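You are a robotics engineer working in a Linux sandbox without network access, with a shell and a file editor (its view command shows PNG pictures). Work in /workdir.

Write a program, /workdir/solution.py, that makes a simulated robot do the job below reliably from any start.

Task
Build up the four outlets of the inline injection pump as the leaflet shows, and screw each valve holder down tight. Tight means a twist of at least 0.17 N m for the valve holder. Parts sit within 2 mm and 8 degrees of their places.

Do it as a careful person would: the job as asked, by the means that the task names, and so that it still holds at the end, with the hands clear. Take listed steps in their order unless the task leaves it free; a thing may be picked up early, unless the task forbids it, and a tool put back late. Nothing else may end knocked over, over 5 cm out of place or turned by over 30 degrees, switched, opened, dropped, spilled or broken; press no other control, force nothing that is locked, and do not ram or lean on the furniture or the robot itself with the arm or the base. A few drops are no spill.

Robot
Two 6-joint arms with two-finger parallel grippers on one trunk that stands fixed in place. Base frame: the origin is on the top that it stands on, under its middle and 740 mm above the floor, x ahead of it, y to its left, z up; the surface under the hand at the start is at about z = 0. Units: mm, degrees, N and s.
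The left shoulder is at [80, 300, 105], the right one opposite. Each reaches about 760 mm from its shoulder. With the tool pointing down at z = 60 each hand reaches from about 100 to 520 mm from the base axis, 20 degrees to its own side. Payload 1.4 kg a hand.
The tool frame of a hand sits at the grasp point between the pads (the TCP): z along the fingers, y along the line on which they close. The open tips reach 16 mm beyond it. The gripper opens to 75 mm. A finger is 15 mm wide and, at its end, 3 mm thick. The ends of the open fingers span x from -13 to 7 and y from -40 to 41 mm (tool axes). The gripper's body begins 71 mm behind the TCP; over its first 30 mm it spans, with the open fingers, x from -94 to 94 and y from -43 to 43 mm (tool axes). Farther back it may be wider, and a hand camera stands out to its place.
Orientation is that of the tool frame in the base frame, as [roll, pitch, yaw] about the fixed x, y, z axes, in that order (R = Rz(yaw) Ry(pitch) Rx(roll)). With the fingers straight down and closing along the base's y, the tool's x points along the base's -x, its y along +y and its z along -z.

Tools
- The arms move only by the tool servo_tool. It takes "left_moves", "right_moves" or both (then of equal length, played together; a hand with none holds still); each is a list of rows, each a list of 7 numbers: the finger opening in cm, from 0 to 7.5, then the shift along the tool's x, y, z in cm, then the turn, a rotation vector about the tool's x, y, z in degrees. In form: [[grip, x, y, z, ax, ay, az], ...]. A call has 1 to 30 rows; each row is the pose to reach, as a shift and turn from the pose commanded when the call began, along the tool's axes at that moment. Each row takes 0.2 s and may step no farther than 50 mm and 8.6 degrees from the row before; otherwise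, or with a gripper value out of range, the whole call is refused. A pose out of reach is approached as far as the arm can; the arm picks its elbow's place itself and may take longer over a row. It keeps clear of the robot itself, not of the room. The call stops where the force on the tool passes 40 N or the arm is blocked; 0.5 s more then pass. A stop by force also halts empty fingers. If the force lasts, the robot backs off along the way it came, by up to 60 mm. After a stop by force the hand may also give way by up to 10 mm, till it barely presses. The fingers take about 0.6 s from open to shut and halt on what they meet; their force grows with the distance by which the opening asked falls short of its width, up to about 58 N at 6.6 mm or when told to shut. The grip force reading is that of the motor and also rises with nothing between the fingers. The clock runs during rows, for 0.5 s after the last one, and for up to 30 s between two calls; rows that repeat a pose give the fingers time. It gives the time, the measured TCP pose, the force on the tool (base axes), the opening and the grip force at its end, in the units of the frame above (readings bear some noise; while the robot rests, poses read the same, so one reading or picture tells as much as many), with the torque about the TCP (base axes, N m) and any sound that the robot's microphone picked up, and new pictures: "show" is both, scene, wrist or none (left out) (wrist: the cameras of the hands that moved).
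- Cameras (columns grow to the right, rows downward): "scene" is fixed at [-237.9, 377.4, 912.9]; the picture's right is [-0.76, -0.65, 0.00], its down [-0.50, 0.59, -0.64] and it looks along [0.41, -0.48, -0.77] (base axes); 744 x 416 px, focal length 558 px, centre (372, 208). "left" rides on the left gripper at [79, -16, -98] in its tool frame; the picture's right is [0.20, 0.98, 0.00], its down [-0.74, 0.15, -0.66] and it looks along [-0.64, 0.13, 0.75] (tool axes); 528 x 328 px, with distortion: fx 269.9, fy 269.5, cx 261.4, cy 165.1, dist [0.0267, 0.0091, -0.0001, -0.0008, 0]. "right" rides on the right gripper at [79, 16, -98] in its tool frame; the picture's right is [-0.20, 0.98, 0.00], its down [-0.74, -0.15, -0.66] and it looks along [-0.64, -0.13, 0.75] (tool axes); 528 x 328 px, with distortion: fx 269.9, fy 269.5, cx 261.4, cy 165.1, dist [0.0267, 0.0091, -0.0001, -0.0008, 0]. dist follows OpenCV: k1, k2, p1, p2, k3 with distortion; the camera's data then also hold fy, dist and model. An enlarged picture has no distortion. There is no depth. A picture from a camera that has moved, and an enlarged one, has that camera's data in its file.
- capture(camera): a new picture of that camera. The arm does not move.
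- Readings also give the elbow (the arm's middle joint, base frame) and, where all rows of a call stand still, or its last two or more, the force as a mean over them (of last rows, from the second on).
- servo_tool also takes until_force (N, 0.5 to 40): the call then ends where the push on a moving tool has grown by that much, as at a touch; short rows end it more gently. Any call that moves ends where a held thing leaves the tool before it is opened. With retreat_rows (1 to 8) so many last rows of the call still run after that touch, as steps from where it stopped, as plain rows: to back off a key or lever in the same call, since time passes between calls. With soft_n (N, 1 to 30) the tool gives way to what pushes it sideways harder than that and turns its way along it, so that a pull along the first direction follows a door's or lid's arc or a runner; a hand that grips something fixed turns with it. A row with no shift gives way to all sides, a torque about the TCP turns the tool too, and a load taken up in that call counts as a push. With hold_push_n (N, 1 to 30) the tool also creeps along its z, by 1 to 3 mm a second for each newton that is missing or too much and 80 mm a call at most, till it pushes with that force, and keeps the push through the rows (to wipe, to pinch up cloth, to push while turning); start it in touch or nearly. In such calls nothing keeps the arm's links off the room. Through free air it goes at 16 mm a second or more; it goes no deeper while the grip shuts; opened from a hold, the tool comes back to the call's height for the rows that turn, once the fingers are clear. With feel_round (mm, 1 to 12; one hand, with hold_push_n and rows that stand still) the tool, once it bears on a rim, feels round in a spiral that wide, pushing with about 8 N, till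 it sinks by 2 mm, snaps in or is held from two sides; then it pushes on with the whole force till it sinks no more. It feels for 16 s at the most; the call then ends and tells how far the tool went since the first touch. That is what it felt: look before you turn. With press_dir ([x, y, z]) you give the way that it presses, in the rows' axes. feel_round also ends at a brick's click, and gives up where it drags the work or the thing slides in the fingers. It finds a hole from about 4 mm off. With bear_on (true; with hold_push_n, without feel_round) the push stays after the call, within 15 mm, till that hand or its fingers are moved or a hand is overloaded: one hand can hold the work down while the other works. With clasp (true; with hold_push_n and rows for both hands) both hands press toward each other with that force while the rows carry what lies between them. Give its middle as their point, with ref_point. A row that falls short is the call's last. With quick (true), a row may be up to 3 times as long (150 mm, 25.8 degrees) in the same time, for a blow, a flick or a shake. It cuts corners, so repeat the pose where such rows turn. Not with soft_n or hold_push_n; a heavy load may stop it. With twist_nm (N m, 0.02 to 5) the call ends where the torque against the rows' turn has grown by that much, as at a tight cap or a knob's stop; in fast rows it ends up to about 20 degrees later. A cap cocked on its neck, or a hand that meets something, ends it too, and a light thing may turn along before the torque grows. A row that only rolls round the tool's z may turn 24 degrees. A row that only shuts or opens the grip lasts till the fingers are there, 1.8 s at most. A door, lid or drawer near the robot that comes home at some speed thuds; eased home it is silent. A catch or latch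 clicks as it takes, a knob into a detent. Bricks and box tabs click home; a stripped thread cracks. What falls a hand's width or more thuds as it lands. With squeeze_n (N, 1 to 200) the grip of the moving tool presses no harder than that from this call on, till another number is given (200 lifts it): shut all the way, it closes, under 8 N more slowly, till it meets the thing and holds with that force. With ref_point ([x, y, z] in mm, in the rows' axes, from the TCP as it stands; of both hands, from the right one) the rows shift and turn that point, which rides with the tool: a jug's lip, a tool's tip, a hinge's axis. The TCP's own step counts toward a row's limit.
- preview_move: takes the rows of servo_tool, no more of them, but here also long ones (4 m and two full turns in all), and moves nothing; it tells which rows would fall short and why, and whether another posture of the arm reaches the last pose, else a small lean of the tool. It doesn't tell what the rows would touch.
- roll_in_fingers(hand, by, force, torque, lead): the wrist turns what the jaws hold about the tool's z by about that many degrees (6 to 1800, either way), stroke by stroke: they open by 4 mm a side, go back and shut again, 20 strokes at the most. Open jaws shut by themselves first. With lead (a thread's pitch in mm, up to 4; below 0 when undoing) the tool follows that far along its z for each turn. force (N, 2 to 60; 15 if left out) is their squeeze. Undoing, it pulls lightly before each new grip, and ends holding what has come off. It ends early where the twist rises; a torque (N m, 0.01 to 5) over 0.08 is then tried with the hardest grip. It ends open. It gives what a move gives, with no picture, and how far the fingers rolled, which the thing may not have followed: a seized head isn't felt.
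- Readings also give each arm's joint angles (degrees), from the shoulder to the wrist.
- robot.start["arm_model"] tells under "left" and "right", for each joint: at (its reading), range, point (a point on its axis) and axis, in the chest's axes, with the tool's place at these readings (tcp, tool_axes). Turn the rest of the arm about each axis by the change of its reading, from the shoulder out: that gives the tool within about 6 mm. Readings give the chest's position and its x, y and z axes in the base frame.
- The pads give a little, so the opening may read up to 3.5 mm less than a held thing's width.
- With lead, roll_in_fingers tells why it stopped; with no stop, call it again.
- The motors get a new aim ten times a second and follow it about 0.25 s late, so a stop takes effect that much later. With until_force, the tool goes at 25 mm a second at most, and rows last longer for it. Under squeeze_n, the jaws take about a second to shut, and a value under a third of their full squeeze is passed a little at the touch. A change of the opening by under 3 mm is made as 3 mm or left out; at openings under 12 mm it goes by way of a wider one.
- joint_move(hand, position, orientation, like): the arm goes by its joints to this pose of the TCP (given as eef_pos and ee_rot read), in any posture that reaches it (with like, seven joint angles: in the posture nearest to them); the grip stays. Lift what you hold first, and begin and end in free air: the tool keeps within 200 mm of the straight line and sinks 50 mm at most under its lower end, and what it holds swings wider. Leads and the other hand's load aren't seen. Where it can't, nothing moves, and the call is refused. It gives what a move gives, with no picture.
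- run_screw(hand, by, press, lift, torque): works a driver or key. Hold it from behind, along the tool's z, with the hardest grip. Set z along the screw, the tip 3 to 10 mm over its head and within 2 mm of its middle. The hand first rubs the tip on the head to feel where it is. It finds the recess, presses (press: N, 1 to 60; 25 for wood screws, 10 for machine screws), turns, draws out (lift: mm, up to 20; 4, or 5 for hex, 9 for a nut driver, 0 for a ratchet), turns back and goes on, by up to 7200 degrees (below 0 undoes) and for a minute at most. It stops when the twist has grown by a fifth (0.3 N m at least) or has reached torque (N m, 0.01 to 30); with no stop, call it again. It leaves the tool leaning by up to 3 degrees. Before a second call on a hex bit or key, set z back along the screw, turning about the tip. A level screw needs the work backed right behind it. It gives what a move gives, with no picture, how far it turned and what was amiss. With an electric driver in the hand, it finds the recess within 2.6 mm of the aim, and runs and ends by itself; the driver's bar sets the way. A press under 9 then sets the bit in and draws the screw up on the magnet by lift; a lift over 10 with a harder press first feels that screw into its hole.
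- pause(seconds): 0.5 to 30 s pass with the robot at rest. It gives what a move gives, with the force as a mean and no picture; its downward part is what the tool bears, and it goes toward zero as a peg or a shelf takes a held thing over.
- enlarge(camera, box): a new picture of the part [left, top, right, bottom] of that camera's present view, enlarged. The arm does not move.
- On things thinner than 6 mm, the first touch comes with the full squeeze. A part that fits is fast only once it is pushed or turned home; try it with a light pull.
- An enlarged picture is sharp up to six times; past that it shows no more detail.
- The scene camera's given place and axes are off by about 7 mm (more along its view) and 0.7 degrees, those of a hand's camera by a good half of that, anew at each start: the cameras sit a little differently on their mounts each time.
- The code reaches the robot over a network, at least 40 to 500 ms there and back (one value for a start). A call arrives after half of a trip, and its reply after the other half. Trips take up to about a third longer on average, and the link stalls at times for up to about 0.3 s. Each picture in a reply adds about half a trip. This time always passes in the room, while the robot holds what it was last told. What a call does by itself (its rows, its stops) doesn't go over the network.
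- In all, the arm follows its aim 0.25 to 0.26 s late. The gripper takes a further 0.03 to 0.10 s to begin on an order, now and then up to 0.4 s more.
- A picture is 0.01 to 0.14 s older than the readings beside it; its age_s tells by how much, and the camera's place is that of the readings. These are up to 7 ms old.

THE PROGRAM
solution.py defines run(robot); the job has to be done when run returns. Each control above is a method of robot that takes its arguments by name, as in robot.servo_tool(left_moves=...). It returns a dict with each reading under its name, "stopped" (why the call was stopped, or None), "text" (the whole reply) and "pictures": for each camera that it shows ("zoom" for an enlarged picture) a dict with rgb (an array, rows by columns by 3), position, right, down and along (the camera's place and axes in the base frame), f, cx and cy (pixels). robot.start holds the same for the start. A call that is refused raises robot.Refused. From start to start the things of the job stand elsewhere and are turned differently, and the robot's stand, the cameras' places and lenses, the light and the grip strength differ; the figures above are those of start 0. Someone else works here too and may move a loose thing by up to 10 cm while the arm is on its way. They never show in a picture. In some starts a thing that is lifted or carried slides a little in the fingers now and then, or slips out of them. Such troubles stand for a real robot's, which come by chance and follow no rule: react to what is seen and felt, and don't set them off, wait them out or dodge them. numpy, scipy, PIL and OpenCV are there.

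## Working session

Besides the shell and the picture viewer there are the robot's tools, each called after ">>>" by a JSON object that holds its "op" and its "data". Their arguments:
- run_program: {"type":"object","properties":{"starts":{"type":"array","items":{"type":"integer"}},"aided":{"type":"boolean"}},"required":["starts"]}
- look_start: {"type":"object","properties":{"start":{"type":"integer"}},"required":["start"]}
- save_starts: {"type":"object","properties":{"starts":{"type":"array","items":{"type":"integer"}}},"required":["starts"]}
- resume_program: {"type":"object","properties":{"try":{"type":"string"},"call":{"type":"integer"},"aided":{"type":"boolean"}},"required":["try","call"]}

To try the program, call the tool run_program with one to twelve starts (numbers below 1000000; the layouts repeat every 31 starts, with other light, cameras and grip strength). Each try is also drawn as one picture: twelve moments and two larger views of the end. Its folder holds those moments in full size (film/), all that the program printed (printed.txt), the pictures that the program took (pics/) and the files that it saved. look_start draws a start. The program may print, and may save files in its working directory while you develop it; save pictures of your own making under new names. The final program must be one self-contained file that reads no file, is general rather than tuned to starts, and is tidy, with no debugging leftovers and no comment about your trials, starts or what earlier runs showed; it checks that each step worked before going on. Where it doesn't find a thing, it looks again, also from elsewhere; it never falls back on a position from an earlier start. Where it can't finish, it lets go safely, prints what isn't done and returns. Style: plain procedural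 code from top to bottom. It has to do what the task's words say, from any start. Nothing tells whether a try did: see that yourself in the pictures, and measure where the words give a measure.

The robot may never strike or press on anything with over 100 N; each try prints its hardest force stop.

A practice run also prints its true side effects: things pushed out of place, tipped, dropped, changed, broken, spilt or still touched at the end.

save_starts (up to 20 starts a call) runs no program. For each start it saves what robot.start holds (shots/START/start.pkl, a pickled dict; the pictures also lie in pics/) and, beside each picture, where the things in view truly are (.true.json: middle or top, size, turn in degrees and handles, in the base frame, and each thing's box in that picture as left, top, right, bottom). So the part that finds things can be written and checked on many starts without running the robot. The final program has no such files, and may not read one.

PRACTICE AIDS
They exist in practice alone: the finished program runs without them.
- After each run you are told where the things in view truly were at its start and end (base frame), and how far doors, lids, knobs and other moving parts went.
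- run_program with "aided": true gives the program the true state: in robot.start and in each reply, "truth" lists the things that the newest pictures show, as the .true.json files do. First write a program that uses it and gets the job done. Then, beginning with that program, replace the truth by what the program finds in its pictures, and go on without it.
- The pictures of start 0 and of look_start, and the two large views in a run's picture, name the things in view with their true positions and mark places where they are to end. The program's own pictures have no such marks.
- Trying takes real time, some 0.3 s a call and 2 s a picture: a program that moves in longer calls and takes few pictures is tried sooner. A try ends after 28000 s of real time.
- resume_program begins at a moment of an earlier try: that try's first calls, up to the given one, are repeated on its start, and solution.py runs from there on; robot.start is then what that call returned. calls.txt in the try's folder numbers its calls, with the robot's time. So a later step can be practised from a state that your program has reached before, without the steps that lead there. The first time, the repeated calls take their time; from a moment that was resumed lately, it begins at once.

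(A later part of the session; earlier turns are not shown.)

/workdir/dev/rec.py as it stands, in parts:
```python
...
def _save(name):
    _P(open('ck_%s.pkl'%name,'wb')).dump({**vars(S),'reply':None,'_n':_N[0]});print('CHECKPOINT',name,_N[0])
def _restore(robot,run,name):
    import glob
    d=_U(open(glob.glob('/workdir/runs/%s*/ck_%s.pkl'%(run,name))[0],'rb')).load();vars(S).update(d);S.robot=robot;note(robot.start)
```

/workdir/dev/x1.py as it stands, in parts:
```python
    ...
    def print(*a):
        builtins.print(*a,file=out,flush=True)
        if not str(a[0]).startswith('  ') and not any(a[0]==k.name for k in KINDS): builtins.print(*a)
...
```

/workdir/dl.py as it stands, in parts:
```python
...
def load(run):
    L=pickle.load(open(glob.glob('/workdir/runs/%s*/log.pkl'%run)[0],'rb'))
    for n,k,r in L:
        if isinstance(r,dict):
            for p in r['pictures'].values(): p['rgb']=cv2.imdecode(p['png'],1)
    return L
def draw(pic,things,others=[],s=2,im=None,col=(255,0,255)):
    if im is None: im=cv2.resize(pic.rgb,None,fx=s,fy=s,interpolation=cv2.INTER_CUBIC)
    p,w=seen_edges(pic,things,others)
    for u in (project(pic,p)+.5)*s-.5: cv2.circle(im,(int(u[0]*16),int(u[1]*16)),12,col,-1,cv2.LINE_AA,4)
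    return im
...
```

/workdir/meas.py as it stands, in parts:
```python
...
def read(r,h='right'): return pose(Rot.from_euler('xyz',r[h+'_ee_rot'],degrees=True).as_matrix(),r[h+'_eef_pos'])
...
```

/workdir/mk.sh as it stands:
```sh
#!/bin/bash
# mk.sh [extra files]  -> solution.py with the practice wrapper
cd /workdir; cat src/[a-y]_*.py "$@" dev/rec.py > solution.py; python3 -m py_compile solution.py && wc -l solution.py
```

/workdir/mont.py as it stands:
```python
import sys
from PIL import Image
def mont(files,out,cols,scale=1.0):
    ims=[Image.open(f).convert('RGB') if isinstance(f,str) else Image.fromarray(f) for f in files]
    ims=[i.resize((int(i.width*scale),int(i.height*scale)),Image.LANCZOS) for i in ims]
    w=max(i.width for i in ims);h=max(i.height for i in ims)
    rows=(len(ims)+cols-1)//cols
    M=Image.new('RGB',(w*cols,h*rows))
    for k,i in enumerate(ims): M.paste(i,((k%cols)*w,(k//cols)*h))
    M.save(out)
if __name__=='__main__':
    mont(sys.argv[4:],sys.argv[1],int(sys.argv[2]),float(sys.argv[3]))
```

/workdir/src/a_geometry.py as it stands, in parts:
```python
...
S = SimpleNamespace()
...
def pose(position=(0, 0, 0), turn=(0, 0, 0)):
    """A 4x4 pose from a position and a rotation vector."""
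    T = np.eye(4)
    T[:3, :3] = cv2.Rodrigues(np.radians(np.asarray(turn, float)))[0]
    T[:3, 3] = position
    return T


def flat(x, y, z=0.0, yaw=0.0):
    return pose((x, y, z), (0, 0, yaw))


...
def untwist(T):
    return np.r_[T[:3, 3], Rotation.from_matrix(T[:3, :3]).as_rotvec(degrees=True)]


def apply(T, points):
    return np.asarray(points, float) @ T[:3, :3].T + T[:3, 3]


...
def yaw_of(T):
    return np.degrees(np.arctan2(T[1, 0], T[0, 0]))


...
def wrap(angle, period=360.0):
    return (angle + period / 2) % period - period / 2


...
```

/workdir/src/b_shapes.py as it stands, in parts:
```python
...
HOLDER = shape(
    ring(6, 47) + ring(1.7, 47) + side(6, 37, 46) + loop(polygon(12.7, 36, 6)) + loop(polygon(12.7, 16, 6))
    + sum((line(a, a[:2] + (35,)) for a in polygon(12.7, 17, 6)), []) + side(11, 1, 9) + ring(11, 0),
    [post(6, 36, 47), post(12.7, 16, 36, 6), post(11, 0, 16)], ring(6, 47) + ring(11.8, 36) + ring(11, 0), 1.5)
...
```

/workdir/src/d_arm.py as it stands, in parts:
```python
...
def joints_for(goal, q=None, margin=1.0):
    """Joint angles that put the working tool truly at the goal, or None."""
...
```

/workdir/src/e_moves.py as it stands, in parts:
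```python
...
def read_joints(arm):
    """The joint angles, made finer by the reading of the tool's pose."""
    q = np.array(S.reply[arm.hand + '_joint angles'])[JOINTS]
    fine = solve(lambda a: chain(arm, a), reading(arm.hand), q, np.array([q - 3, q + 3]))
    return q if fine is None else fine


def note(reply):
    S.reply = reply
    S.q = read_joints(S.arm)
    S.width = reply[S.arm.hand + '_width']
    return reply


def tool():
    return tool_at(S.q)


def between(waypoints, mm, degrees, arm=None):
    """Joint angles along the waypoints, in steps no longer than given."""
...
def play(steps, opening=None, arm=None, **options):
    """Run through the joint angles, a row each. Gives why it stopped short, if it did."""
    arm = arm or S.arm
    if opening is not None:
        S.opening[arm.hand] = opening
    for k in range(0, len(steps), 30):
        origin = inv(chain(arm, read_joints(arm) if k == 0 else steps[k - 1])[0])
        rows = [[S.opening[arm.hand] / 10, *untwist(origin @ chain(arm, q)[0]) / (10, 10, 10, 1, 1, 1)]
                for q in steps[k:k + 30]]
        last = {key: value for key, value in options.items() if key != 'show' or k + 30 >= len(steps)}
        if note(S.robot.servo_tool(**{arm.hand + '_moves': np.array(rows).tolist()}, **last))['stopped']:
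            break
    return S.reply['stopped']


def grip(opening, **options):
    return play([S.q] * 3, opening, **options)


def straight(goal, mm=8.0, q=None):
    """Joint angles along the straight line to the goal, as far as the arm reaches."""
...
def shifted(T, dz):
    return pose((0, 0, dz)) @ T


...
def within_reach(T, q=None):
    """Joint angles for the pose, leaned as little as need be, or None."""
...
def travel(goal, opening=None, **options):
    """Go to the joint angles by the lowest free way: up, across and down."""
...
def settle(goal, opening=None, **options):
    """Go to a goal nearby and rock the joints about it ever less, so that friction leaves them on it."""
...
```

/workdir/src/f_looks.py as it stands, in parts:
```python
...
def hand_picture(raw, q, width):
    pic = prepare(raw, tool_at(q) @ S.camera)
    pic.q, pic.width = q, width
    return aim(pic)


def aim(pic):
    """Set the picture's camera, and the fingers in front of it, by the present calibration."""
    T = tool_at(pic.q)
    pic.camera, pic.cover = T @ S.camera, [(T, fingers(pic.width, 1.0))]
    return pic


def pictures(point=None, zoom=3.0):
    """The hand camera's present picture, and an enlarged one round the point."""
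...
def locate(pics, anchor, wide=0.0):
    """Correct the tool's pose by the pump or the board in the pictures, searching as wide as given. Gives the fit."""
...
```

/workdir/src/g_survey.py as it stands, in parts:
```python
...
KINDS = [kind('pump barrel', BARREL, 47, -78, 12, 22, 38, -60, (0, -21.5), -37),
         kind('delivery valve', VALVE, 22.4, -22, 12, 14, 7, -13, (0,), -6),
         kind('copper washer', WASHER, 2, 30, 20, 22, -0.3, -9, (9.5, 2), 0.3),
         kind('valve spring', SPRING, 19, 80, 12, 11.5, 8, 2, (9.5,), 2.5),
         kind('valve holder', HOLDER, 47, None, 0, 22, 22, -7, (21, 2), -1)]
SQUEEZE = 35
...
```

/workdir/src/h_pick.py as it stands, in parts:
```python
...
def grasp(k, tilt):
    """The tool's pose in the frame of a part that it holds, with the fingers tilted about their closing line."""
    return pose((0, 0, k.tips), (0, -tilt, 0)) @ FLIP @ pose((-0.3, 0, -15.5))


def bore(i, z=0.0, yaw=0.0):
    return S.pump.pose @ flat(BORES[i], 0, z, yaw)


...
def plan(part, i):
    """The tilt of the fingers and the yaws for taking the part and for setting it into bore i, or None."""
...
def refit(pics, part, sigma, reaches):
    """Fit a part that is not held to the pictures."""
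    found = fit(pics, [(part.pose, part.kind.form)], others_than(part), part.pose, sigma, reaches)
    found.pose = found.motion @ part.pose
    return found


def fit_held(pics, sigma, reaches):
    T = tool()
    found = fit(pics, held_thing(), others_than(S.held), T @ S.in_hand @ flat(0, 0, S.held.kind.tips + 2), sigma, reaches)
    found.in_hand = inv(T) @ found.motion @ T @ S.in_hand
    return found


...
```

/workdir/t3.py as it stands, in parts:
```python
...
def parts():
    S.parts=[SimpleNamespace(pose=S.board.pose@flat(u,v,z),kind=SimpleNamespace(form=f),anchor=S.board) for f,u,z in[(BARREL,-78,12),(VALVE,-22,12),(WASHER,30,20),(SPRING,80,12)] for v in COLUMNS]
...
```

```bash
cd /workdir && cat >> dl.py <<'E'
class _U(pickle.Unpickler):
    def persistent_load(s,n): return None if n=='robot' else KINDS[int(n[1])] if n[0]=='K' else globals()[n]
def ck(run,name):
    vars(S).update(_U(open(glob.glob('/workdir/runs/%s*/ck_%s.pkl'%(run,name))[0],'rb')).load())
def pics_at(L,c):
    "hand pictures of call c (a move with show) and of the enlargements that follow"
    k=c
    while 'right_eef_pos' not in L[k][2]: k-=1
    note(L[k][2]);out=[]
    for j in range(c,len(L)):
        if j>c and L[j][0] not in('enlarge','capture'): break
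        for n,p in L[j][2]['pictures'].items():
            if n=='right' or n=='zoom' and L[j][1]['camera']=='right': out.append(hand_picture(p,S.q,S.width))
    return out
E
python3 - <<'E'
from dl import *
L=load('012');ck('012','b');p=max(S.parts[-4:],key=lambda p:p.pose[1,3]);ims=[]
for c in (4,6,8,10):
    pics=pics_at(L,c);S.fix=np.eye(4);f=locate([aim(x) for x in pics],S.pump)
    g=refit(pics[1:],p,(2,2,.1,.1,.1,6),(3,2,1.5,1,.6,.4));print(round(f.score,2),g.x.round(1),round(g.score,2))
    ims.append(draw(pics[1],[(g.pose,HOLDER)],s=2)[:, 200:860])
mont(ims,'/tmp/m1.png',2,1)
E
```

```text
0.77 [ 0.7  1.2 -0.1 -0.1 -0.1  0.4] 0.78
0.87 [-0.3  0.8 -0.  -0.   0.1  1.1] 0.8
0.34 [-0.7  2.  -0.1 -0.  -0.2  0.6] 0.75
0.88 [ 0.6  0.8 -0.  -0.2 -0.   1. ] 0.79
```

View /tmp/m1.png

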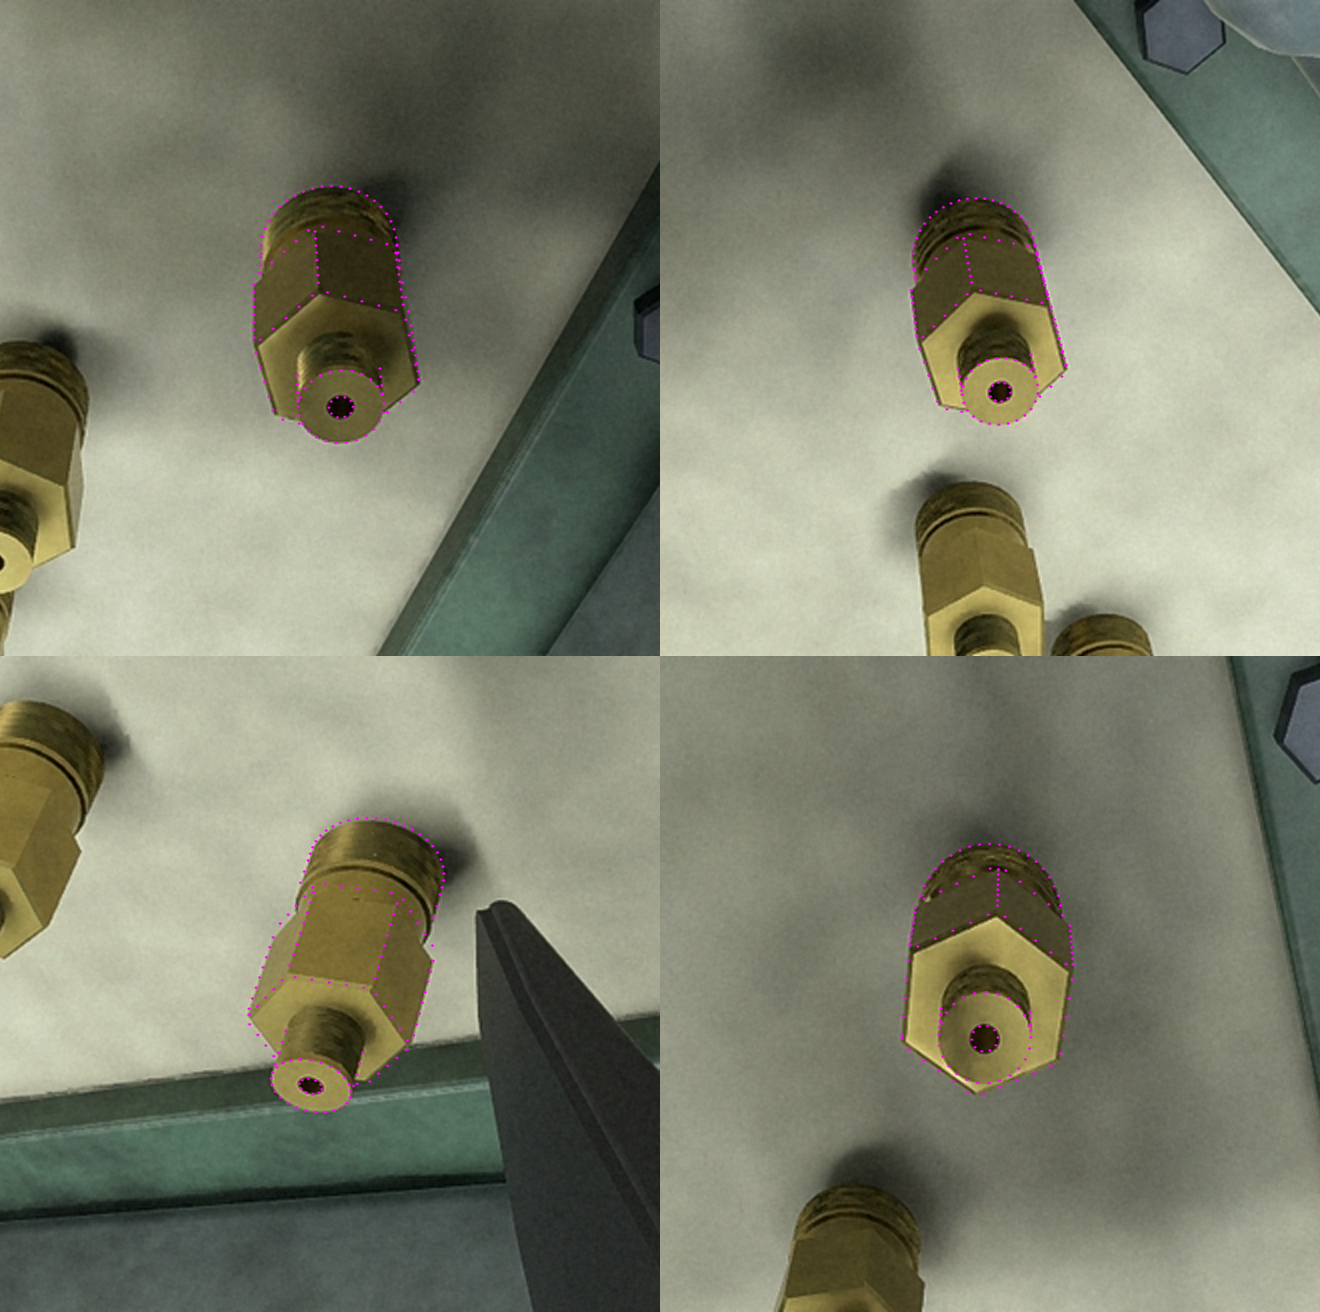

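```bash
cd /workdir && cat > dev/x4.py <<'E'
def moment():
    return np.array(S.reply['right_moment']),np.array(S.reply['right_force'])
def pick_holder(part,tilt,yaw):
    k,hold=part.kind,grasp(part.kind,tilt)
    travel(within_reach(shifted(part.pose@flat(0,0,0,yaw)@hold,35)),k.width+14,show='wrist')
    part.pose=refit(pictures(),part,(3,3,.05,.05,.05,3),(3,2,1.5,1,.6)).pose
    for n in range(3):
        goal=part.pose@flat(0,0,0,yaw)@hold
        settle(goal,show='wrist');pics=pictures(part.pose[:3,3]+(0,0,k.tips),2.5)
        part.pose=refit(pics,part,(1,1,.05,.05,.05,2),(2,1.5,1,.6,.4)).pose
        error=untwist(inv(part.pose@flat(0,0,0,yaw)@hold)@tool());print('  pick',error.round(1))
        if norm(error[:2])<.9: break
    grip(12,squeeze_n=SQUEEZE,show='wrist');pics=pictures(part.pose[:3,3]+(0,0,k.tips),2.5)
    f=refit(pics,part,(1,1,.5,.3,.3,2),(2,1.5,1,.6,.4))
    S.held,S.in_hand=part,inv(tool())@f.pose@flat(0,0,0,yaw);print('  in hand',untwist(hold@S.in_hand).round(2),S.width)
    play(straight(shifted(tool(),15)));S.fix=np.eye(4)
def look(i,z,b):
    pics=pictures(bore(i,max(z,0)+12)[:3,3],2.3);f=locate(pics,S.pump);h=fit_held(pics,(1,.3,1,.5,1.5,1),(2,1.5,1,.6));S.in_hand=h.in_hand
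    e=untwist(inv(bore(i,z,b))@tool()@S.in_hand)
    print('  %d z %.1f err'%(_N[0],z),e.round(1),'held',h.x.round(1),round(h.score,2),round(f.score,2),*moment(),S.width);return e
def run(robot):
    _restore(robot,'012','b');k=KINDS[4];S.fix=np.eye(4)
    part=max(S.parts[-4:],key=lambda p:p.pose[1,3]);i=0
    tilt,a,b=plan(part,i);print(tilt,a,b)
    pick_holder(part,tilt,a)
    at=lambda z:bore(i,z,b)@inv(S.in_hand)
    travel(within_reach(at(30)),show='wrist');look(i,30,b)
    settle(at(24),show='wrist');look(i,24,b)
    for z in (15,8,4,1,-1,-3,-5):
        play(straight(at(z),2)+[joints_for(at(z),S.q,0)],show='wrist')
        if look(i,z,b)[2]>1.5: break
    S.b,S.tilt=b,tilt;_save('c')
E
./mk.sh dev/x4.py
```

```text
1008 solution.py
```

>>> {"op": "resume_program", "data": {"try": "012_start2", "call": 428}}

```text
start 2: the program ran to its end; ended at 753 s after 24 calls; force stops 0; side effects: ip holder0 is still touched; picture: runs/013_start2/film.png
truly, at the start (base frame, mm): delivery valve middle [252.0, -230.0, 23.0], turned -95.0 degrees; copper washer middle [247.0, -282.0, 21.0], turned -95.0 degrees; valve spring middle [242.0, -331.0, 22.0], turned -95.0 degrees; pump barrel middle [302.0, -178.0, 36.0], turned -95.0 degrees; delivery valve middle [297.0, -234.0, 23.0], turned -95.0 degrees; copper washer middle [292.0, -286.0, 21.0], turned -95.0 degrees; valve spring middle [287.0, -336.0, 22.0], turned -95.0 degrees; pump barrel middle [347.0, -183.0, 36.0], turned -95.0 degrees; delivery valve middle [342.0, -238.0, 23.0], turned -95.0 degrees; copper washer middle [337.0, -290.0, 21.0], turned -95.0 degrees; valve spring middle [332.0, -340.0, 22.0], turned -95.0 degrees; pump barrel middle [392.0, -187.0, 36.0],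 turned -95.0 degrees; delivery valve middle [387.0, -243.0, 23.0], turned -95.0 degrees; copper washer middle [382.0, -294.0, 21.0], turned -95.0 degrees; valve spring middle [377.0, -344.0, 22.0], turned -95.0 degrees; valve holder middle [179.0, -470.0, 24.0], turned -85.0 degrees
truly, at the end (base frame, mm): delivery valve middle [275.0, -614.0, 124.0], turned 78.0 degrees; valve spring middle [275.0, -614.0, 138.0], turned -179.0 degrees; delivery valve middle [275.0, -565.0, 124.0], turned 101.0 degrees; valve spring middle [276.0, -564.0, 138.0], turned 120.0 degrees; delivery valve middle [275.0, -515.0, 124.0], turned 99.0 degrees; copper washer middle [275.0, -515.0, 118.0], turned 61.0 degrees; valve spring middle [276.0, -514.0, 138.0], turned 120.0 degrees; delivery valve middle [275.0, -465.0, 124.0], turned 53.0 degrees; copper washer middle [275.0, -466.0, 118.0], turned 53.0 degrees; valve holder middle [275.0, -465.0, 148.0], turned -100.0 degrees; valve holder middle [140.0, -514.0, 24.0], turned -98.0 degrees; valve holder middle [139.0, -559.0, 24.0], turned -104.0 degrees; valve holder middle [184.0, -653.0, 24.0], turned -89.0 degrees; yellow filter element middle [225.0, 190.0, 25.0], turned -90.0 degrees; parts board middle [317.0, -258.0, 22.0], turned -96.0 degrees; fuel filter leaflet middle [594.0, 60.0, 133.0], turned -90.0 degrees
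25 0.0 80.0
  pick [-0.8 -1.   0.5  0.4 -0.3  0.4]
  pick [ 0.1  0.5  0.1  0.2 -0.  -0.1]
  in hand [-0.39 -0.14  0.41  0.24  0.01  0.16] 21.8
  10 z 30.0 err [-0.7  2.8  0.2  0.4 -0.7  0.2] held [-0.6  0.   0.2 -0.1 -1.  -0.3] 0.67 0.7 [-0.02  0.01  0.01] [ 0.  -0.5  0.8] 21.8
  12 z 24.0 err [ 0.6 -1.9  1.3 -0.5 -1.4 -0. ] held [-0.5  0.1  0.3 -0.1 -1.1  0.1] 0.64 0.73 [-0.01  0.01  0.  ] [-0.8 -0.5 -1.5] 21.8
  14 z 15.0 err [ 1.5  1.4 -0.2  0.4 -0.3 -0.1] held [-0.2  0.   0.1  0.   0.1 -0.1] 0.65 0.72 [ 0.02  0.01 -0.02] [-0.5  0.5 -2.1] 21.8
  16 z 8.0 err [-1.6 -0.9 -0.1  0.1  0.7 -0. ] held [-0.2  0.1  0.2  0.1  0.2  0.1] 0.67 0.71 [ 0.02  0.06 -0.03] [ 0.6 -1.8 -0.6] 21.8
  18 z 4.0 err [-0.9 -1.3  0.8 -0.2 -0.1  0.1] held [-0.2  0.   0.1  0.1 -0.2  0. ] 0.64 0.72 [-0.02 -0.01  0.02] [ 0.3 -0.9  0.1] 21.8
  20 z 1.0 err [ 0.7 -0.3  1.2 -0.2 -0.5  0.1] held [-0.2  0.   0.1 -0.  -0.2 -0. ] 0.63 0.74 [-0.04 -0.03  0.02] [ 0.1 -1.   0.9] 21.8
  22 z -1.0 err [-0.6  0.1  0.6  0.2 -0.2 -0. ] held [-0.4  0.1 -0.1  0.3 -0.  -0. ] 0.6 0.76 [-0.04 -0.09 -0.01] [-1.1  1.2  1.8] 21.8
  24 z -3.0 err [-1.6  0.2  2.8  0.2  0.2 -0.4] held [-0.7  0.1  0.3  0.   0.5 -0.2] 0.64 0.73 [0.09 0.09 0.02] [-2.2 -0.5 12.9] 21.8
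CHECKPOINT c 24
calls 24 pics 24 real s 72 cpu 4
```

```bash
cd /workdir && python3 - <<'E'
s=open('dev/x4.py').read()
s=s[:s.index('def run(robot)')]+'''
def arc(i,z0,z1,y0,y1,hold,q):
    out=[]
    for t in np.linspace(0,1,int(abs(y1-y0)/7)+2)[1:]:
        q=joints_for(bore(i,z0+(z1-z0)*t,y0+(y1-y0)*t)@hold,q,0);out.append(q)
    return out
def see(i,part):
    pics=pictures(bore(i,18)[:3,3],2.3);f=locate(pics,S.pump)
    g=refit(pics,part,(.2,.2,1,.2,.2,5),(2,1.5,1,.6,.4));part.pose=g.pose
    return untwist(inv(bore(i))@g.pose).round(2),round(g.score,2)
def run(robot):
    _restore(robot,'013','c');k=KINDS[4];i=0;b=S.b;part=S.held
    hold=inv(S.in_hand)
    play(straight(bore(i,1.5,b)@hold));print(*moment())
    play(arc(i,1.5,-1.,b,b,hold,S.q)+arc(i,-1.,-1.5,b,b-60,hold,S.q),show='wrist');look(i,0,b-60)
    part.pose=tool()@S.in_hand;S.held=None
    grip(31,squeeze_n=200,show='wrist');print(*see(i,part))
    hold=grasp(k,8)
    for n in range(30):
        z=(inv(bore(i))@part.pose)[2,3];y=yaw_of(inv(bore(i))@part.pose);y=100+wrap(y-100,60)
        q=joints_for(bore(i,z,y)@hold,S.q,0)
        now=yaw_of(inv(bore(i))@tool()@inv(hold))
        play(arc(i,z,z,now,y,hold,S.q)+[q]);m0=moment()
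        grip(12,squeeze_n=SQUEEZE);m1=moment();w=S.width
        st=play(arc(i,z,z-.25,y,y-60,hold,S.q),twist_nm=.3);m2=moment();w2=S.width
        turned=yaw_of(inv(bore(i))@tool()@inv(hold))-y
        grip(31,squeeze_n=200,show='wrist');m3=moment()
        part.pose=bore(i,z,y+turned)
        print(n,_N,'Mz',[m[0][2] for m in(m0,m1,m2,m3)],'F',m2[1],'w',w,w2,'turned',round(turned,1),*see(i,part))
        if st: break
    S.part=part;_save('d')
'''
open('dev/x5.py','w').write(s)
E
./mk.sh dev/x5.py
```

```text
1027 solution.py
```

>>> {"op": "resume_program", "data": {"try": "013_start2", "call": 452}}

```text
start 2: the program ran to its end; ended at 760 s after 6 calls; force stops 0; side effects: none; picture: runs/014_start2/film.png
truly, at the start (base frame, mm): delivery valve middle [252.0, -230.0, 23.0], turned -95.0 degrees; copper washer middle [247.0, -282.0, 21.0], turned -95.0 degrees; valve spring middle [242.0, -331.0, 22.0], turned -95.0 degrees; pump barrel middle [302.0, -178.0, 36.0], turned -95.0 degrees; delivery valve middle [297.0, -234.0, 23.0], turned -95.0 degrees; copper washer middle [292.0, -286.0, 21.0], turned -95.0 degrees; valve spring middle [287.0, -336.0, 22.0], turned -95.0 degrees; pump barrel middle [347.0, -183.0, 36.0], turned -95.0 degrees; delivery valve middle [342.0, -238.0, 23.0], turned -95.0 degrees; copper washer middle [337.0, -290.0, 21.0], turned -95.0 degrees; valve spring middle [332.0, -340.0, 22.0], turned -95.0 degrees; pump barrel middle [392.0, -187.0, 36.0], turned -95.0 degrees; delivery valve middle [387.0, -243.0, 23.0], turned -95.0 degrees; copper washer middle [382.0, -294.0, 21.0], turned -95.0 degrees; valve spring middle [377.0, -344.0, 22.0], turned -95.0 degrees; valve holder middle [179.0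, -470.0, 24.0], turned -85.0 degrees
truly, at the end (base frame, mm): delivery valve middle [275.0, -614.0, 124.0], turned 78.0 degrees; valve spring middle [275.0, -614.0, 138.0], turned -179.0 degrees; delivery valve middle [275.0, -565.0, 124.0], turned 101.0 degrees; valve spring middle [276.0, -564.0, 138.0], turned 120.0 degrees; delivery valve middle [275.0, -515.0, 124.0], turned 99.0 degrees; copper washer middle [275.0, -515.0, 118.0], turned 61.0 degrees; valve spring middle [276.0, -514.0, 138.0], turned 120.0 degrees; delivery valve middle [275.0, -465.0, 124.0], turned 53.0 degrees; copper washer middle [275.0, -466.0, 118.0], turned 53.0 degrees; valve holder middle [275.0, -465.0, 148.0], turned -159.0 degrees; valve holder middle [140.0, -514.0, 24.0], turned -98.0 degrees; valve holder middle [139.0, -559.0, 24.0], turned -104.0 degrees; valve holder middle [184.0, -653.0, 24.0], turned -89.0 degrees; yellow filter element middle [225.0, 190.0, 25.0], turned -90.0 degrees; parts board middle [317.0, -258.0, 22.0], turned -96.0 degrees; fuel filter leaflet middle [594.0, 60.0, 133.0], turned -90.0 degrees
[ 0.31 -0.24  0.01] [-3.5  0.1  6.5]
  3 z 0.0 err [-2.4  0.1 -0.3 -0.3  0.6  0.7] held [-0.9  0.1  0.4 -0.2  0.4 -0.2] 0.65 0.89 [ 0.13 -0.01  0.04] [-3.1  2.3 11.7] 21.8
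[-2.2  -0.93 -0.29 -0.42  0.5  19.87] 0.67
REFUSED servo_tool row 1 steps farther than a row can; nothing moved
Traceback (most recent call last):
  File "solution.py", line 1009, in run
    try: _run(_Rec(robot))
         ~~~~^^^^^^^^^^^^^
  File "solution.py", line 980, in run
    play(arc(i,z,z,now,y,hold,S.q)+[q]);m0=moment()
    ~~~~^^^^^^^^^^^^^^^^^^^^^^^^^^^^^^^
  File "solution.py", line 538, in play
    if note(S.robot.servo_tool(**{arm.hand + '_moves': np.array(rows).tolist()}, **last))['stopped']:
            ~~~~~~~~~~~~~~~~~~^^^^^^^^^^^^^^^^^^^^^^^^^^^^^^^^^^^^^^^^^^^^^^^^^^^^^^^^^^
  File "solution.py", line 1000, in g
    try: r=f(**k)
           ~^^^^^
Refused: row 1 steps farther than a row can; nothing moved

calls 5 pics 5 real s 17 cpu 1
```

```bash
cd /workdir && python3 - <<'E'
s=open('src/e_moves.py').read()
s=s.replace("""        S.opening[arm.hand] = opening
    for k in range""","""        S.opening[arm.hand] = opening
    steps = between([read_joints(arm)] + list(steps), 45, 8.2, arm)
    for k in range""")
open('src/e_moves.py','w').write(s)
s=open('dev/x5.py').read()
s=s.replace("part.pose=tool()@S.in_hand;S.held=None","part.pose=bore(i,-.3,b-60);S.held=None")
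s=s.replace("    hold=grasp(k,8)\n","    hold=grasp(k,8);play(straight(part.pose@hold))\n")
open('dev/x5.py','w').write(s)
E
./mk.sh dev/x5.py
```

```text
1028 solution.py
```

>>> {"op": "resume_program", "data": {"try": "013_start2", "call": 452}}

```text
start 2: the program ran to its end; ended at 966 s after 121 calls; force stops 0; side effects: none; picture: runs/015_start2/film.png
truly, at the start (base frame, mm): delivery valve middle [252.0, -230.0, 23.0], turned -95.0 degrees; copper washer middle [247.0, -282.0, 21.0], turned -95.0 degrees; valve spring middle [242.0, -331.0, 22.0], turned -95.0 degrees; pump barrel middle [302.0, -178.0, 36.0], turned -95.0 degrees; delivery valve middle [297.0, -234.0, 23.0], turned -95.0 degrees; copper washer middle [292.0, -286.0, 21.0], turned -95.0 degrees; valve spring middle [287.0, -336.0, 22.0], turned -95.0 degrees; pump barrel middle [347.0, -183.0, 36.0], turned -95.0 degrees; delivery valve middle [342.0, -238.0, 23.0], turned -95.0 degrees; copper washer middle [337.0, -290.0, 21.0], turned -95.0 degrees; valve spring middle [332.0, -340.0, 22.0], turned -95.0 degrees; pump barrel middle [392.0, -187.0, 36.0], turned -95.0 degrees; delivery valve middle [387.0, -243.0, 23.0], turned -95.0 degrees; copper washer middle [382.0, -294.0, 21.0], turned -95.0 degrees; valve spring middle [377.0, -344.0, 22.0], turned -95.0 degrees; valve holder middle [179.0, -470.0, 24.0], turned -85.0 degrees
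truly, at the end (base frame, mm): delivery valve middle [275.0, -614.0, 124.0], turned 78.0 degrees; valve spring middle [275.0, -614.0, 138.0], turned -179.0 degrees; delivery valve middle [275.0, -565.0, 124.0], turned 101.0 degrees; valve spring middle [276.0, -564.0, 138.0], turned 120.0 degrees; delivery valve middle [275.0, -515.0, 124.0], turned 99.0 degrees; valve spring middle [276.0, -514.0, 138.0], turned 120.0 degrees; valve holder middle [275.0, -465.0, 142.0], turned -92.0 degrees; valve holder middle [140.0, -514.0, 24.0], turned -98.0 degrees; valve holder middle [139.0, -559.0, 24.0], turned -104.0 degrees; valve holder middle [184.0, -653.0, 24.0], turned -89.0 degrees; filter lid middle [325.0, 190.0, 29.0], turned -90.0 degrees; yellow filter element middle [225.0, 190.0, 25.0], turned -90.0 degrees; parts board middle [317.0, -258.0, 22.0], turned -96.0 degrees; element spring middle [180.0, 125.0, 8.0], turned -90.0 degrees; fuel filter leaflet middle [594.0, 60.0, 133.0], turned -90.0 degrees; injection pump leaflet middle [584.0, -388.0, 133.0], turned -90.0 degrees
float64(0.05)] F [-2.7  1.4 -0.7] w 21.8 21.8 turned -59.4 [ 0.07 -0.08 -3.97 -0.13  0.19 24.77] 0.72
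11 [66] Mz [np.float64(-0.03), np.float64(-0.02), np.float64(0.05), np.float64(0.03)] F [-3.1  1.9 -1. ] w 21.8 21.8 turned -59.5 [-0.04 -0.03 -4.1   0.03  0.19 24.7 ] 0.76
12 [71] Mz [np.float64(0.03), np.float64(0.03), np.float64(0.04), np.float64(0.01)] F [-1.8  0.4  1.2] w 21.8 21.8 turned -59.3 [ 0.04 -0.07 -4.41 -0.07  0.17 24.56] 0.72
13 [76] Mz [np.float64(-0.04), np.float64(0.01), np.float64(0.06), np.float64(0.01)] F [ 0.1  0.1 -0.3] w 21.8 21.8 turned -59.2 [ 0.07 -0.08 -4.65 -0.11  0.16 24.3 ] 0.72
14 [81] Mz [np.float64(-0.04), np.float64(0.02), np.float64(0.03), np.float64(0.01)] F [ 0.8 -0.6 -0.1] w 21.8 21.8 turned -59.5 [-1.000e-02 -0.000e+00 -4.950e+00  3.000e-02  1.900e-01  2.412e+01] 0.73
15 [86] Mz [np.float64(-0.02), np.float64(-0.02), np.float64(0.05), np.float64(-0.01)] F [ 1.  -0.4  0.1] w 21.8 21.8 turned -59.4 [-0.04 -0.09 -5.11 -0.06  0.2  23.9 ] 0.69
16 [91] Mz [np.float64(0.02), np.float64(-0.02), np.float64(0.01), np.float64(0.02)] F [ 0.8 -1.4  1.7] w 21.8 21.8 turned -59.2 [-2.000e-02  5.000e-02 -5.370e+00  3.000e-02  2.200e-01  2.411e+01] 0.72
17 [96] Mz [np.float64(0.04), np.float64(-0.01), np.float64(0.01), np.float64(-0.01)] F [ 1.8 -1.1 -0.5] w 21.8 21.8 turned -59.3 [ 0.04 -0.07 -5.63 -0.07  0.22 24.02] 0.73
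18 [101] Mz [np.float64(-0.01), np.float64(-0.02), np.float64(0.04), np.float64(-0.01)] F [-0.5  0.2  4.3] w 21.8 21.8 turned -59.0 [ 2.000e-02 -1.000e-02 -5.880e+00 -4.000e-02  2.000e-01  2.438e+01] 0.72
19 [106] Mz [np.float64(0.02), np.float64(-0.04), np.float64(-0.02), np.float64(0.02)] F [-1.8  0.  -4.4] w 21.8 21.8 turned -59.1 [-2.000e-02  4.000e-02 -6.160e+00  3.000e-02  2.300e-01  2.503e+01] 0.73
20 [111] Mz [np.float64(-0.04), np.float64(-0.02), np.float64(0.02), np.float64(-0.03)] F [ 0.  -1.5  3.9] w 21.8 21.8 turned -59.3 [ 1.00e-02 -2.00e-02 -6.42e+00 -1.00e-02  2.20e-01  2.51e+01] 0.73
21 [116] Mz [np.float64(0.0), np.float64(0.05), np.float64(0.03), np.float64(0.05)] F [-1.2 -0.6 -4.8] w 21.8 21.8 turned -59.4 [ 0.05 -0.   -6.69 -0.03  0.19 25.11] 0.73
   [119 stopped: stopped in row 9 (right hand): the torque grew by the amount asked; the commanded pose is now the measured one]
22 [121] Mz [np.float64(-0.02), np.float64(-0.01), np.float64(-0.01), np.float64(0.0)] F [0.5 1.5 1. ] w 21.8 21.8 turned -57.2 [-0.05 -0.09 -6.9  -0.09  0.24 27.38] 0.73
CHECKPOINT d 121
calls 121 pics 51 real s 399 cpu 7
```

```bash
cd /workdir && sed 's/np.float64//g' runs/015_start2/printed.txt | head -15 | cut -c1-180; python3 - <<'E'
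from dl import *
L=load('015')
print(L[119][2]['text'][-900:])
for c in range(113,121):
    r=L[c][2]
    if 'clock' in r: print(c,r['clock'],r['right_moment'],r['right_force'],r['right_width'],r['right_joint angles'])
E
```

```text
[ 0.1  -0.26 -0.01] [-4.6  0.5  5.6]
  3 z 0.0 err [-2.   0.1 -0.3 -0.2  0.4  0.4] held [-0.5  0.   0.3  0.   0.3 -0.4] 0.64 0.86 [-0.08 -0.21  0.02] [-4.5  3.   8.6] 21.8
[ 0.25  0.08 -1.11 -0.06  0.16 20.99] 0.68
0 [11] Mz [(0.02), (-0.02), (0.04), (0.04)] F [-1.3  1.7  0.4] w 21.8 21.8 turned -59.2 [ 4.000e-02  1.900e-01 -1.600e+00  2.000e-02  1.600e-01  2.155e+01] 0.73
1 [16] Mz [(-0.02), (0.01), (0.01), (0.01)] F [-1.6  0.2  1.7] w 21.8 21.8 turned -59.2 [ 0.04  0.18 -1.9  -0.03  0.21 22.06] 0.76
2 [21] Mz [(-0.05), (-0.01), (0.02), (0.04)] F [-1.3  0.3  3. ] w 21.8 21.8 turned -59.4 [ 0.03  0.2  -2.19 -0.07  0.22 22.69] 0.75
3 [26] Mz [(-0.01), (0.02), (0.0), (-0.01)] F [ 0.4 -1.4  5.8] w 21.8 21.8 turned -59.2 [ 0.03  0.13 -2.52 -0.08  0.28 22.97] 0.74
4 [31] Mz [(-0.04), (0.04), (0.02), (0.01)] F [-1.5  1.4 -0.3] w 21.8 21.8 turned -59.2 [-1.000e-02  9.000e-02 -2.580e+00 -2.000e-02  2.200e-01  2.372e+01] 0.73
5 [36] Mz [(-0.02), (0.0), (0.01), (0.02)] F [-1.1  2.1 -1.1] w 21.8 21.8 turned -59.1 [ 0.00e+00 -1.00e-02 -2.65e+00 -1.00e-02  2.00e-01  2.41e+01] 0.73
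6 [41] Mz [(-0.01), (-0.02), (0.06), (0.0)] F [0.3 1.1 0.1] w 21.8 21.8 turned -59.5 [ 3.000e-02 -2.000e-02 -2.920e+00 -3.000e-02  2.100e-01  2.392e+01] 0.75
7 [46] Mz [(-0.01), (-0.03), (0.02), (0.01)] F [-0.4 -0.2 -0.1] w 21.8 21.8 turned -59.1 [-8.000e-02 -5.000e-02 -3.060e+00  1.000e-02  1.900e-01  2.446e+01] 0.74
8 [51] Mz [(0.0), (0.01), (0.06), (0.03)] F [-0.1  0.1 -0.4] w 21.8 21.8 turned -59.3 [-0.08 -0.03 -3.35  0.04  0.18 24.75] 0.73
9 [56] Mz [(-0.04), (0.0), (0.04), (0.02)] F [-2.9  1.   0.3] w 21.8 21.8 turned -59.2 [-0.08 -0.05 -3.59 -0.    0.21 24.87] 0.75
10 [61] Mz [(0.01), (0.01), (0.03), (0.05)] F [-2.7  1.4 -0.7] w 21.8 21.8 turned -59.4 [ 0.07 -0.08 -3.97 -0.13  0.19 24.77] 0.72
11 [66] Mz [(-0.03), (-0.02), (0.05), (0.03)] F [-3.1  1.9 -1. ] w 21.8 21.8 turned -59.5 [-0.04 -0.03 -4.1   0.03  0.19 24.7 ] 0.76
clock: 964.4
left_eef_pos: [397.0, 297.4, 133.0]
left_ee_rot: [-179.7, -0.1, -179.7]
left_force: [-0.9, -0.3, -0.2]
left_moment: [0.02, 0.0, 0.01]
left_width: 74.9
left_grip_force: 0.1
left_joint angles: [0.2, 24.8, 0.0, 72.5, 82.8, 89.7, 0.5]
left_elbow: [190.8, 298.9, 345.0]
right_eef_pos: [273.5, -468.7, 159.5]
right_ee_rot: [178.8, 10.2, 118.3]
right_force: [0.5, 1.5, 1.0]
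right_moment: [-0.07, 0.18, -0.01]
right_width: 21.8
right_grip_force: 32.8
right_joint angles: [-40.1, 0.2, 0.0, 95.6, 74.2, 92.6, 21.3]
right_elbow: [75.8, -313.0, 368.9]
right joints allow a turn about the tool's z of: [100.0, -150.0]
chest position: [0.1, 0.0, 105.0]
chest axes: [[1.0, 0.0, 0.0], [0.0, 1.0, 0.0], [0.0, 0.0, 1.0]]
stopped in row 9 (right hand): the torque grew by the amount asked; the commanded pose is now the measured one
113 952.8 [-0.05, 0.0, 0.05] [0.8, -0.3, -0.3] 21.8 [-36.7, 0.4, 0.0, 96.1, 74.7, 85.6, -31.3]
114 955.3 [0.17, -0.29, 0.03] [-1.2, -0.6, -4.8] 21.8 [-40.1, 0.6, 0.0, 95.8, 74.5, 93.0, 23.4]
115 956.7 [0.0, 0.0, 0.05] [-0.2, -0.5, 0.3] 30.7 [-40.1, 0.6, 0.0, 95.7, 74.4, 93.1, 23.5]
117 959.9 [0.02, 0.02, -0.02] [1.3, 0.4, -0.1] 30.7 [-36.4, 0.0, 0.0, 95.7, 74.5, 86.4, -31.3]
118 961.6 [0.29, 0.05, -0.01] [1.3, -1.6, 3.9] 21.8 [-36.2, -0.1, 0.0, 95.9, 74.6, 85.9, -31.1]
119 964.4 [-0.07, 0.18, -0.01] [0.5, 1.5, 1.0] 21.8 [-40.1, 0.2, 0.0, 95.6, 74.2, 92.6, 21.3]
120 965.7 [0.01, 0.01, 0.0] [0.7, -0.2, 0.5] 30.7 [-40.2, 0.2, 0.0, 95.6, 74.2, 92.6, 20.9]
```

```bash
cd /workdir && python3 - <<'E'
s=open('dev/x5.py').read()
s=s[:s.index('def run(robot)')]+'''
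def run(robot):
    np.set_printoptions(suppress=True,linewidth=200)
    _restore(robot,'015','d');k=KINDS[4];i=0;hold=grasp(k,8);part=S.part
    y0=yaw_of(tool());z=-6.9
    R=S.robot
    for n in range(22):
        T=tool();ax=inv(T)[:3,:3]@(0,0,-1.);ref=apply(inv(T),bore(i,25)[:3,3])
        note(R.servo_tool(right_moves=[[1.2,0,0,0,*(ax*1.5)]]*3,ref_point=ref.tolist(),**({'squeeze_n':200} if n==14 else {})))
        print(n,round(yaw_of(tool())-y0,1),*moment(),S.reply.get('right_mean force'),S.width,S.reply['right_grip_force'],S.reply['right_joint angles'][-1],[l for l in S.reply['text'].split(chr(10)) if 'sound' in l or 'crack' in l or 'heard' in l])
    grip(31,squeeze_n=200,show='wrist');print(*see(i,part))
'''
open('dev/x6.py','w').write(s)
E
./mk.sh dev/x6.py; tail -4 runs/015_start2/calls.txt
```

```text
1018 solution.py
570 961.6 s servo_tool
571 964.4 s servo_tool
572 965.7 s servo_tool
573 966.0 s enlarge
```

>>> {"op": "resume_program", "data": {"try": "015_start2", "call": 571}}

```text
start 2: the program ran to its end; ended at 994 s after 24 calls; force stops 0; side effects: none; picture: runs/016_start2/film.png
truly, at the start (base frame, mm): delivery valve middle [252.0, -230.0, 23.0], turned -95.0 degrees; copper washer middle [247.0, -282.0, 21.0], turned -95.0 degrees; valve spring middle [242.0, -331.0, 22.0], turned -95.0 degrees; pump barrel middle [302.0, -178.0, 36.0], turned -95.0 degrees; delivery valve middle [297.0, -234.0, 23.0], turned -95.0 degrees; copper washer middle [292.0, -286.0, 21.0], turned -95.0 degrees; valve spring middle [287.0, -336.0, 22.0], turned -95.0 degrees; pump barrel middle [347.0, -183.0, 36.0], turned -95.0 degrees; delivery valve middle [342.0, -238.0, 23.0], turned -95.0 degrees; copper washer middle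 [337.0, -290.0, 21.0], turned -95.0 degrees; valve spring middle [332.0, -340.0, 22.0], turned -95.0 degrees; pump barrel middle [392.0, -187.0, 36.0], turned -95.0 degrees; delivery valve middle [387.0, -243.0, 23.0], turned -95.0 degrees; copper washer middle [382.0, -294.0, 21.0], turned -95.0 degrees; valve spring middle [377.0, -344.0, 22.0], turned -95.0 degrees; valve holder middle [179.0, -470.0, 24.0], turned -85.0 degrees
truly, at the end (base frame, mm): delivery valve middle [275.0, -614.0, 124.0], turned 78.0 degrees; valve spring middle [275.0, -614.0, 138.0], turned -179.0 degrees; delivery valve middle [275.0, -565.0, 124.0], turned 101.0 degrees; copper washer middle [275.0, -564.0, 118.0], turned 62.0 degrees; valve spring middle [276.0, -564.0, 138.0], turned 120.0 degrees; delivery valve middle [275.0, -515.0, 124.0], turned 99.0 degrees; copper washer middle [275.0, -515.0, 118.0], turned 61.0 degrees; valve spring middle [276.0, -514.0, 138.0], turned 120.0 degrees; valve holder middle [275.0, -465.0, 142.0], turned -118.0 degrees; valve holder middle [140.0, -514.0, 24.0], turned -98.0 degrees; valve holder middle [139.0, -559.0, 24.0], turned -104.0 degrees; valve holder middle [184.0, -653.0, 24.0], turned -89.0 degrees; filter lid middle [325.0, 190.0, 29.0], turned -90.0 degrees; yellow filter element middle [225.0, 190.0, 25.0], turned -90.0 degrees; parts board middle [317.0, -258.0, 22.0], turned -96.0 degrees; element spring middle [180.0, 125.0, 8.0], turned -90.0 degrees
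0 -0.3 [-0.03 -0.06  0.09] [0.3 0.4 0.9] [0.35, 1.33, 0.14] 21.8 32.6 21.5 []
1 -1.1 [-0.06 -0.22  0.18] [-2.3  1.   0.1] [-2.26, 0.5, 0.0] 21.8 32.2 22.3 []
2 -2.4 [-0.14  0.08  0.24] [ 0.1 -0.7  0.7] [0.71, 0.41, 0.81] 21.8 32.8 23.4 []
3 -3.6 [-0.05 -0.25  0.25] [-2.6  1.3  0.1] [-1.72, 0.85, -0.09] 21.8 32.2 24.5 []
4 -5.0 [-0.01 -0.12  0.31] [-0.9 -0.6  0.5] [-0.32, -0.24, 1.4] 21.8 32.6 25.9 []
5 -6.4 [ 0.   -0.19  0.27] [-0.6 -0.2  1.7] [-0.37, -1.13, 1.77] 21.8 32.1 27.3 []
6 -7.7 [ 0.   -0.18  0.3 ] [-0.3 -0.4  1. ] [-0.41, -0.68, 2.06] 21.8 32.7 28.5 []
7 -9.0 [-0.04 -0.2   0.31] [-0.5  0.1  1.5] [-0.17, -0.91, 1.52] 21.8 32.1 29.8 []
8 -10.2 [ 0.   -0.27  0.38] [-1.2  0.3  0.4] [-0.82, -0.68, 0.99] 21.8 33.0 31.0 []
9 -11.8 [-0.13  0.11  0.37] [ 0.9 -0.8  2.4] [1.72, -0.19, 2.35] 21.8 32.2 32.3 []
10 -13.1 [-0.1  -0.16  0.39] [ 0.5 -0.2  2.3] [-0.01, -0.74, 2.13] 21.8 33.6 33.6 []
11 -14.6 [ 0.   -0.12  0.42] [ 0.6 -0.4  1.3] [-0.27, -0.7, 2.19] 21.8 32.2 35.0 []
12 -15.9 [-0.09 -0.22  0.44] [-1.   1.1  0.5] [-1.11, 0.11, 0.6] 21.8 32.4 36.3 []
13 -17.6 [0.05 0.07 0.41] [ 0.  -1.1  4.5] [0.84, -1.39, 5.22] 21.8 33.2 37.9 []
14 -18.9 [-0.04 -0.15  0.43] [-0.2 -0.7  1.4] [-0.38, 0.14, 1.08] 21.8 51.7 39.0 []
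15 -20.1 [0.17 0.21 0.5 ] [ 0.8 -2.5  5.8] [1.17, -1.88, 5.1] 21.8 51.4 40.2 []
16 -21.3 [-0.03 -0.2   0.5 ] [-1.1 -0.5  1.5] [-0.05, -1.15, 1.3] 21.8 52.5 41.4 []
17 -22.6 [ 0.05 -0.11  0.58] [ 0.6 -1.8  4.3] [0.96, -1.58, 4.19] 21.8 52.4 42.7 []
18 -24.1 [-0.08 -0.07  0.58] [ 0.2 -0.5  1. ] [0.34, -0.46, 0.9] 21.8 52.1 44.0 []
19 -25.4 [-0.11 -0.04  0.63] [ 0.6 -1.2  1.3] [0.43, -1.32, 1.99] 21.8 51.9 45.4 []
20 -26.8 [ 0.03 -0.2   0.62] [-0.8 -1.7  1.3] [0.24, -1.21, 2.0] 21.8 51.9 46.8 []
21 -28.2 [-0.09  0.22  0.66] [ 1.8 -0.5  1.8] [1.67, -0.59, 2.05] 21.8 51.8 48.0 []
[-0.15 -0.27 -6.67 -0.2   0.32 26.6 ] 0.48
calls 24 pics 2 real s 116 cpu 1
```

```bash
cd /workdir && sed -i 's/range(22)/range(8)/; s/ax\*1.5/ax*5/; s/if n==14/if n==0/' dev/x6.py && ./mk.sh dev/x6.py
```

```text
1018 solution.py
```

>>> {"op": "resume_program", "data": {"try": "016_start2", "call": 593}}

```text
start 2: the program ran to its end; ended at 1005 s after 10 calls; force stops 0; side effects: none; picture: runs/017_start2/film.png
truly, at the start (base frame, mm): delivery valve middle [252.0, -230.0, 23.0], turned -95.0 degrees; copper washer middle [247.0, -282.0, 21.0], turned -95.0 degrees; valve spring middle [242.0, -331.0, 22.0], turned -95.0 degrees; pump barrel middle [302.0, -178.0, 36.0], turned -95.0 degrees; delivery valve middle [297.0, -234.0, 23.0], turned -95.0 degrees; copper washer middle [292.0, -286.0, 21.0], turned -95.0 degrees; valve spring middle [287.0, -336.0, 22.0], turned -95.0 degrees; pump barrel middle [347.0, -183.0, 36.0], turned -95.0 degrees; delivery valve middle [342.0, -238.0, 23.0], turned -95.0 degrees; copper washer middle [337.0, -290.0, 21.0], turned -95.0 degrees; valve spring middle [332.0, -340.0, 22.0], turned -95.0 degrees;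 pump barrel middle [392.0, -187.0, 36.0], turned -95.0 degrees; delivery valve middle [387.0, -243.0, 23.0], turned -95.0 degrees; copper washer middle [382.0, -294.0, 21.0], turned -95.0 degrees; valve spring middle [377.0, -344.0, 22.0], turned -95.0 degrees; valve holder middle [179.0, -470.0, 24.0], turned -85.0 degrees
truly, at the end (base frame, mm): delivery valve middle [275.0, -614.0, 124.0], turned 78.0 degrees; valve spring middle [275.0, -614.0, 138.0], turned -179.0 degrees; delivery valve middle [275.0, -565.0, 124.0], turned 101.0 degrees; copper washer middle [275.0, -564.0, 118.0], turned 62.0 degrees; valve spring middle [276.0, -564.0, 138.0], turned 120.0 degrees; delivery valve middle [275.0, -515.0, 124.0], turned 99.0 degrees; copper washer middle [275.0, -515.0, 118.0], turned 61.0 degrees; valve spring middle [276.0, -514.0, 138.0], turned 120.0 degrees; valve holder middle [275.0, -465.0, 142.0], turned -123.0 degrees; valve holder middle [140.0, -514.0, 24.0], turned -98.0 degrees; valve holder middle [139.0, -559.0, 24.0], turned -104.0 degrees; valve holder middle [184.0, -653.0, 24.0], turned -89.0 degrees; filter lid middle [325.0, 190.0, 29.0], turned -90.0 degrees; yellow filter element middle [225.0, 190.0, 25.0], turned -90.0 degrees; parts board middle [317.0, -258.0, 22.0], turned -96.0 degrees; element spring middle [180.0, 125.0, 8.0], turned -90.0 degrees
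0 -4.2 [-0.21 -0.05  0.79] [ 1.3 -1.1  1.9] [1.4, -0.43, 1.87] 22.1 52.7 52.0 []
1 -9.7 [-0.07 -0.1   0.73] [-1.2  0.   1.3] [0.28, -0.1, 1.88] 22.8 53.1 57.5 []
2 -15.1 [0.17 0.24 0.63] [ 2.4 -1.5  1.3] [1.3, -0.72, 1.38] 23.4 52.9 62.8 []
3 -20.3 [-0.01  0.11  0.59] [ 0.8 -0.9  4.8] [1.47, -0.99, 3.49] 24.1 52.9 68.0 []
4 -25.7 [-0.14  0.01  0.51] [0.7 0.1 3.4] [0.94, -0.04, 3.57] 24.4 53.2 73.3 []
5 -31.9 [0.05 0.1  0.35] [ 1.2 -0.7  4.4] [0.23, -0.94, 3.4] 24.4 52.6 79.5 []
6 -37.3 [0.04 0.15 0.27] [ 1.2 -0.6  5. ] [0.73, -0.75, 4.8] 24.4 52.9 84.8 []
7 -43.3 [0.06 0.21 0.1 ] [ 1.2 -1.7  3.5] [0.98, -0.85, 4.06] 24.1 53.1 90.8 []
[-0.05  0.11 -6.89  0.05  0.19 28.28] 0.48
calls 10 pics 2 real s 43 cpu 1
```

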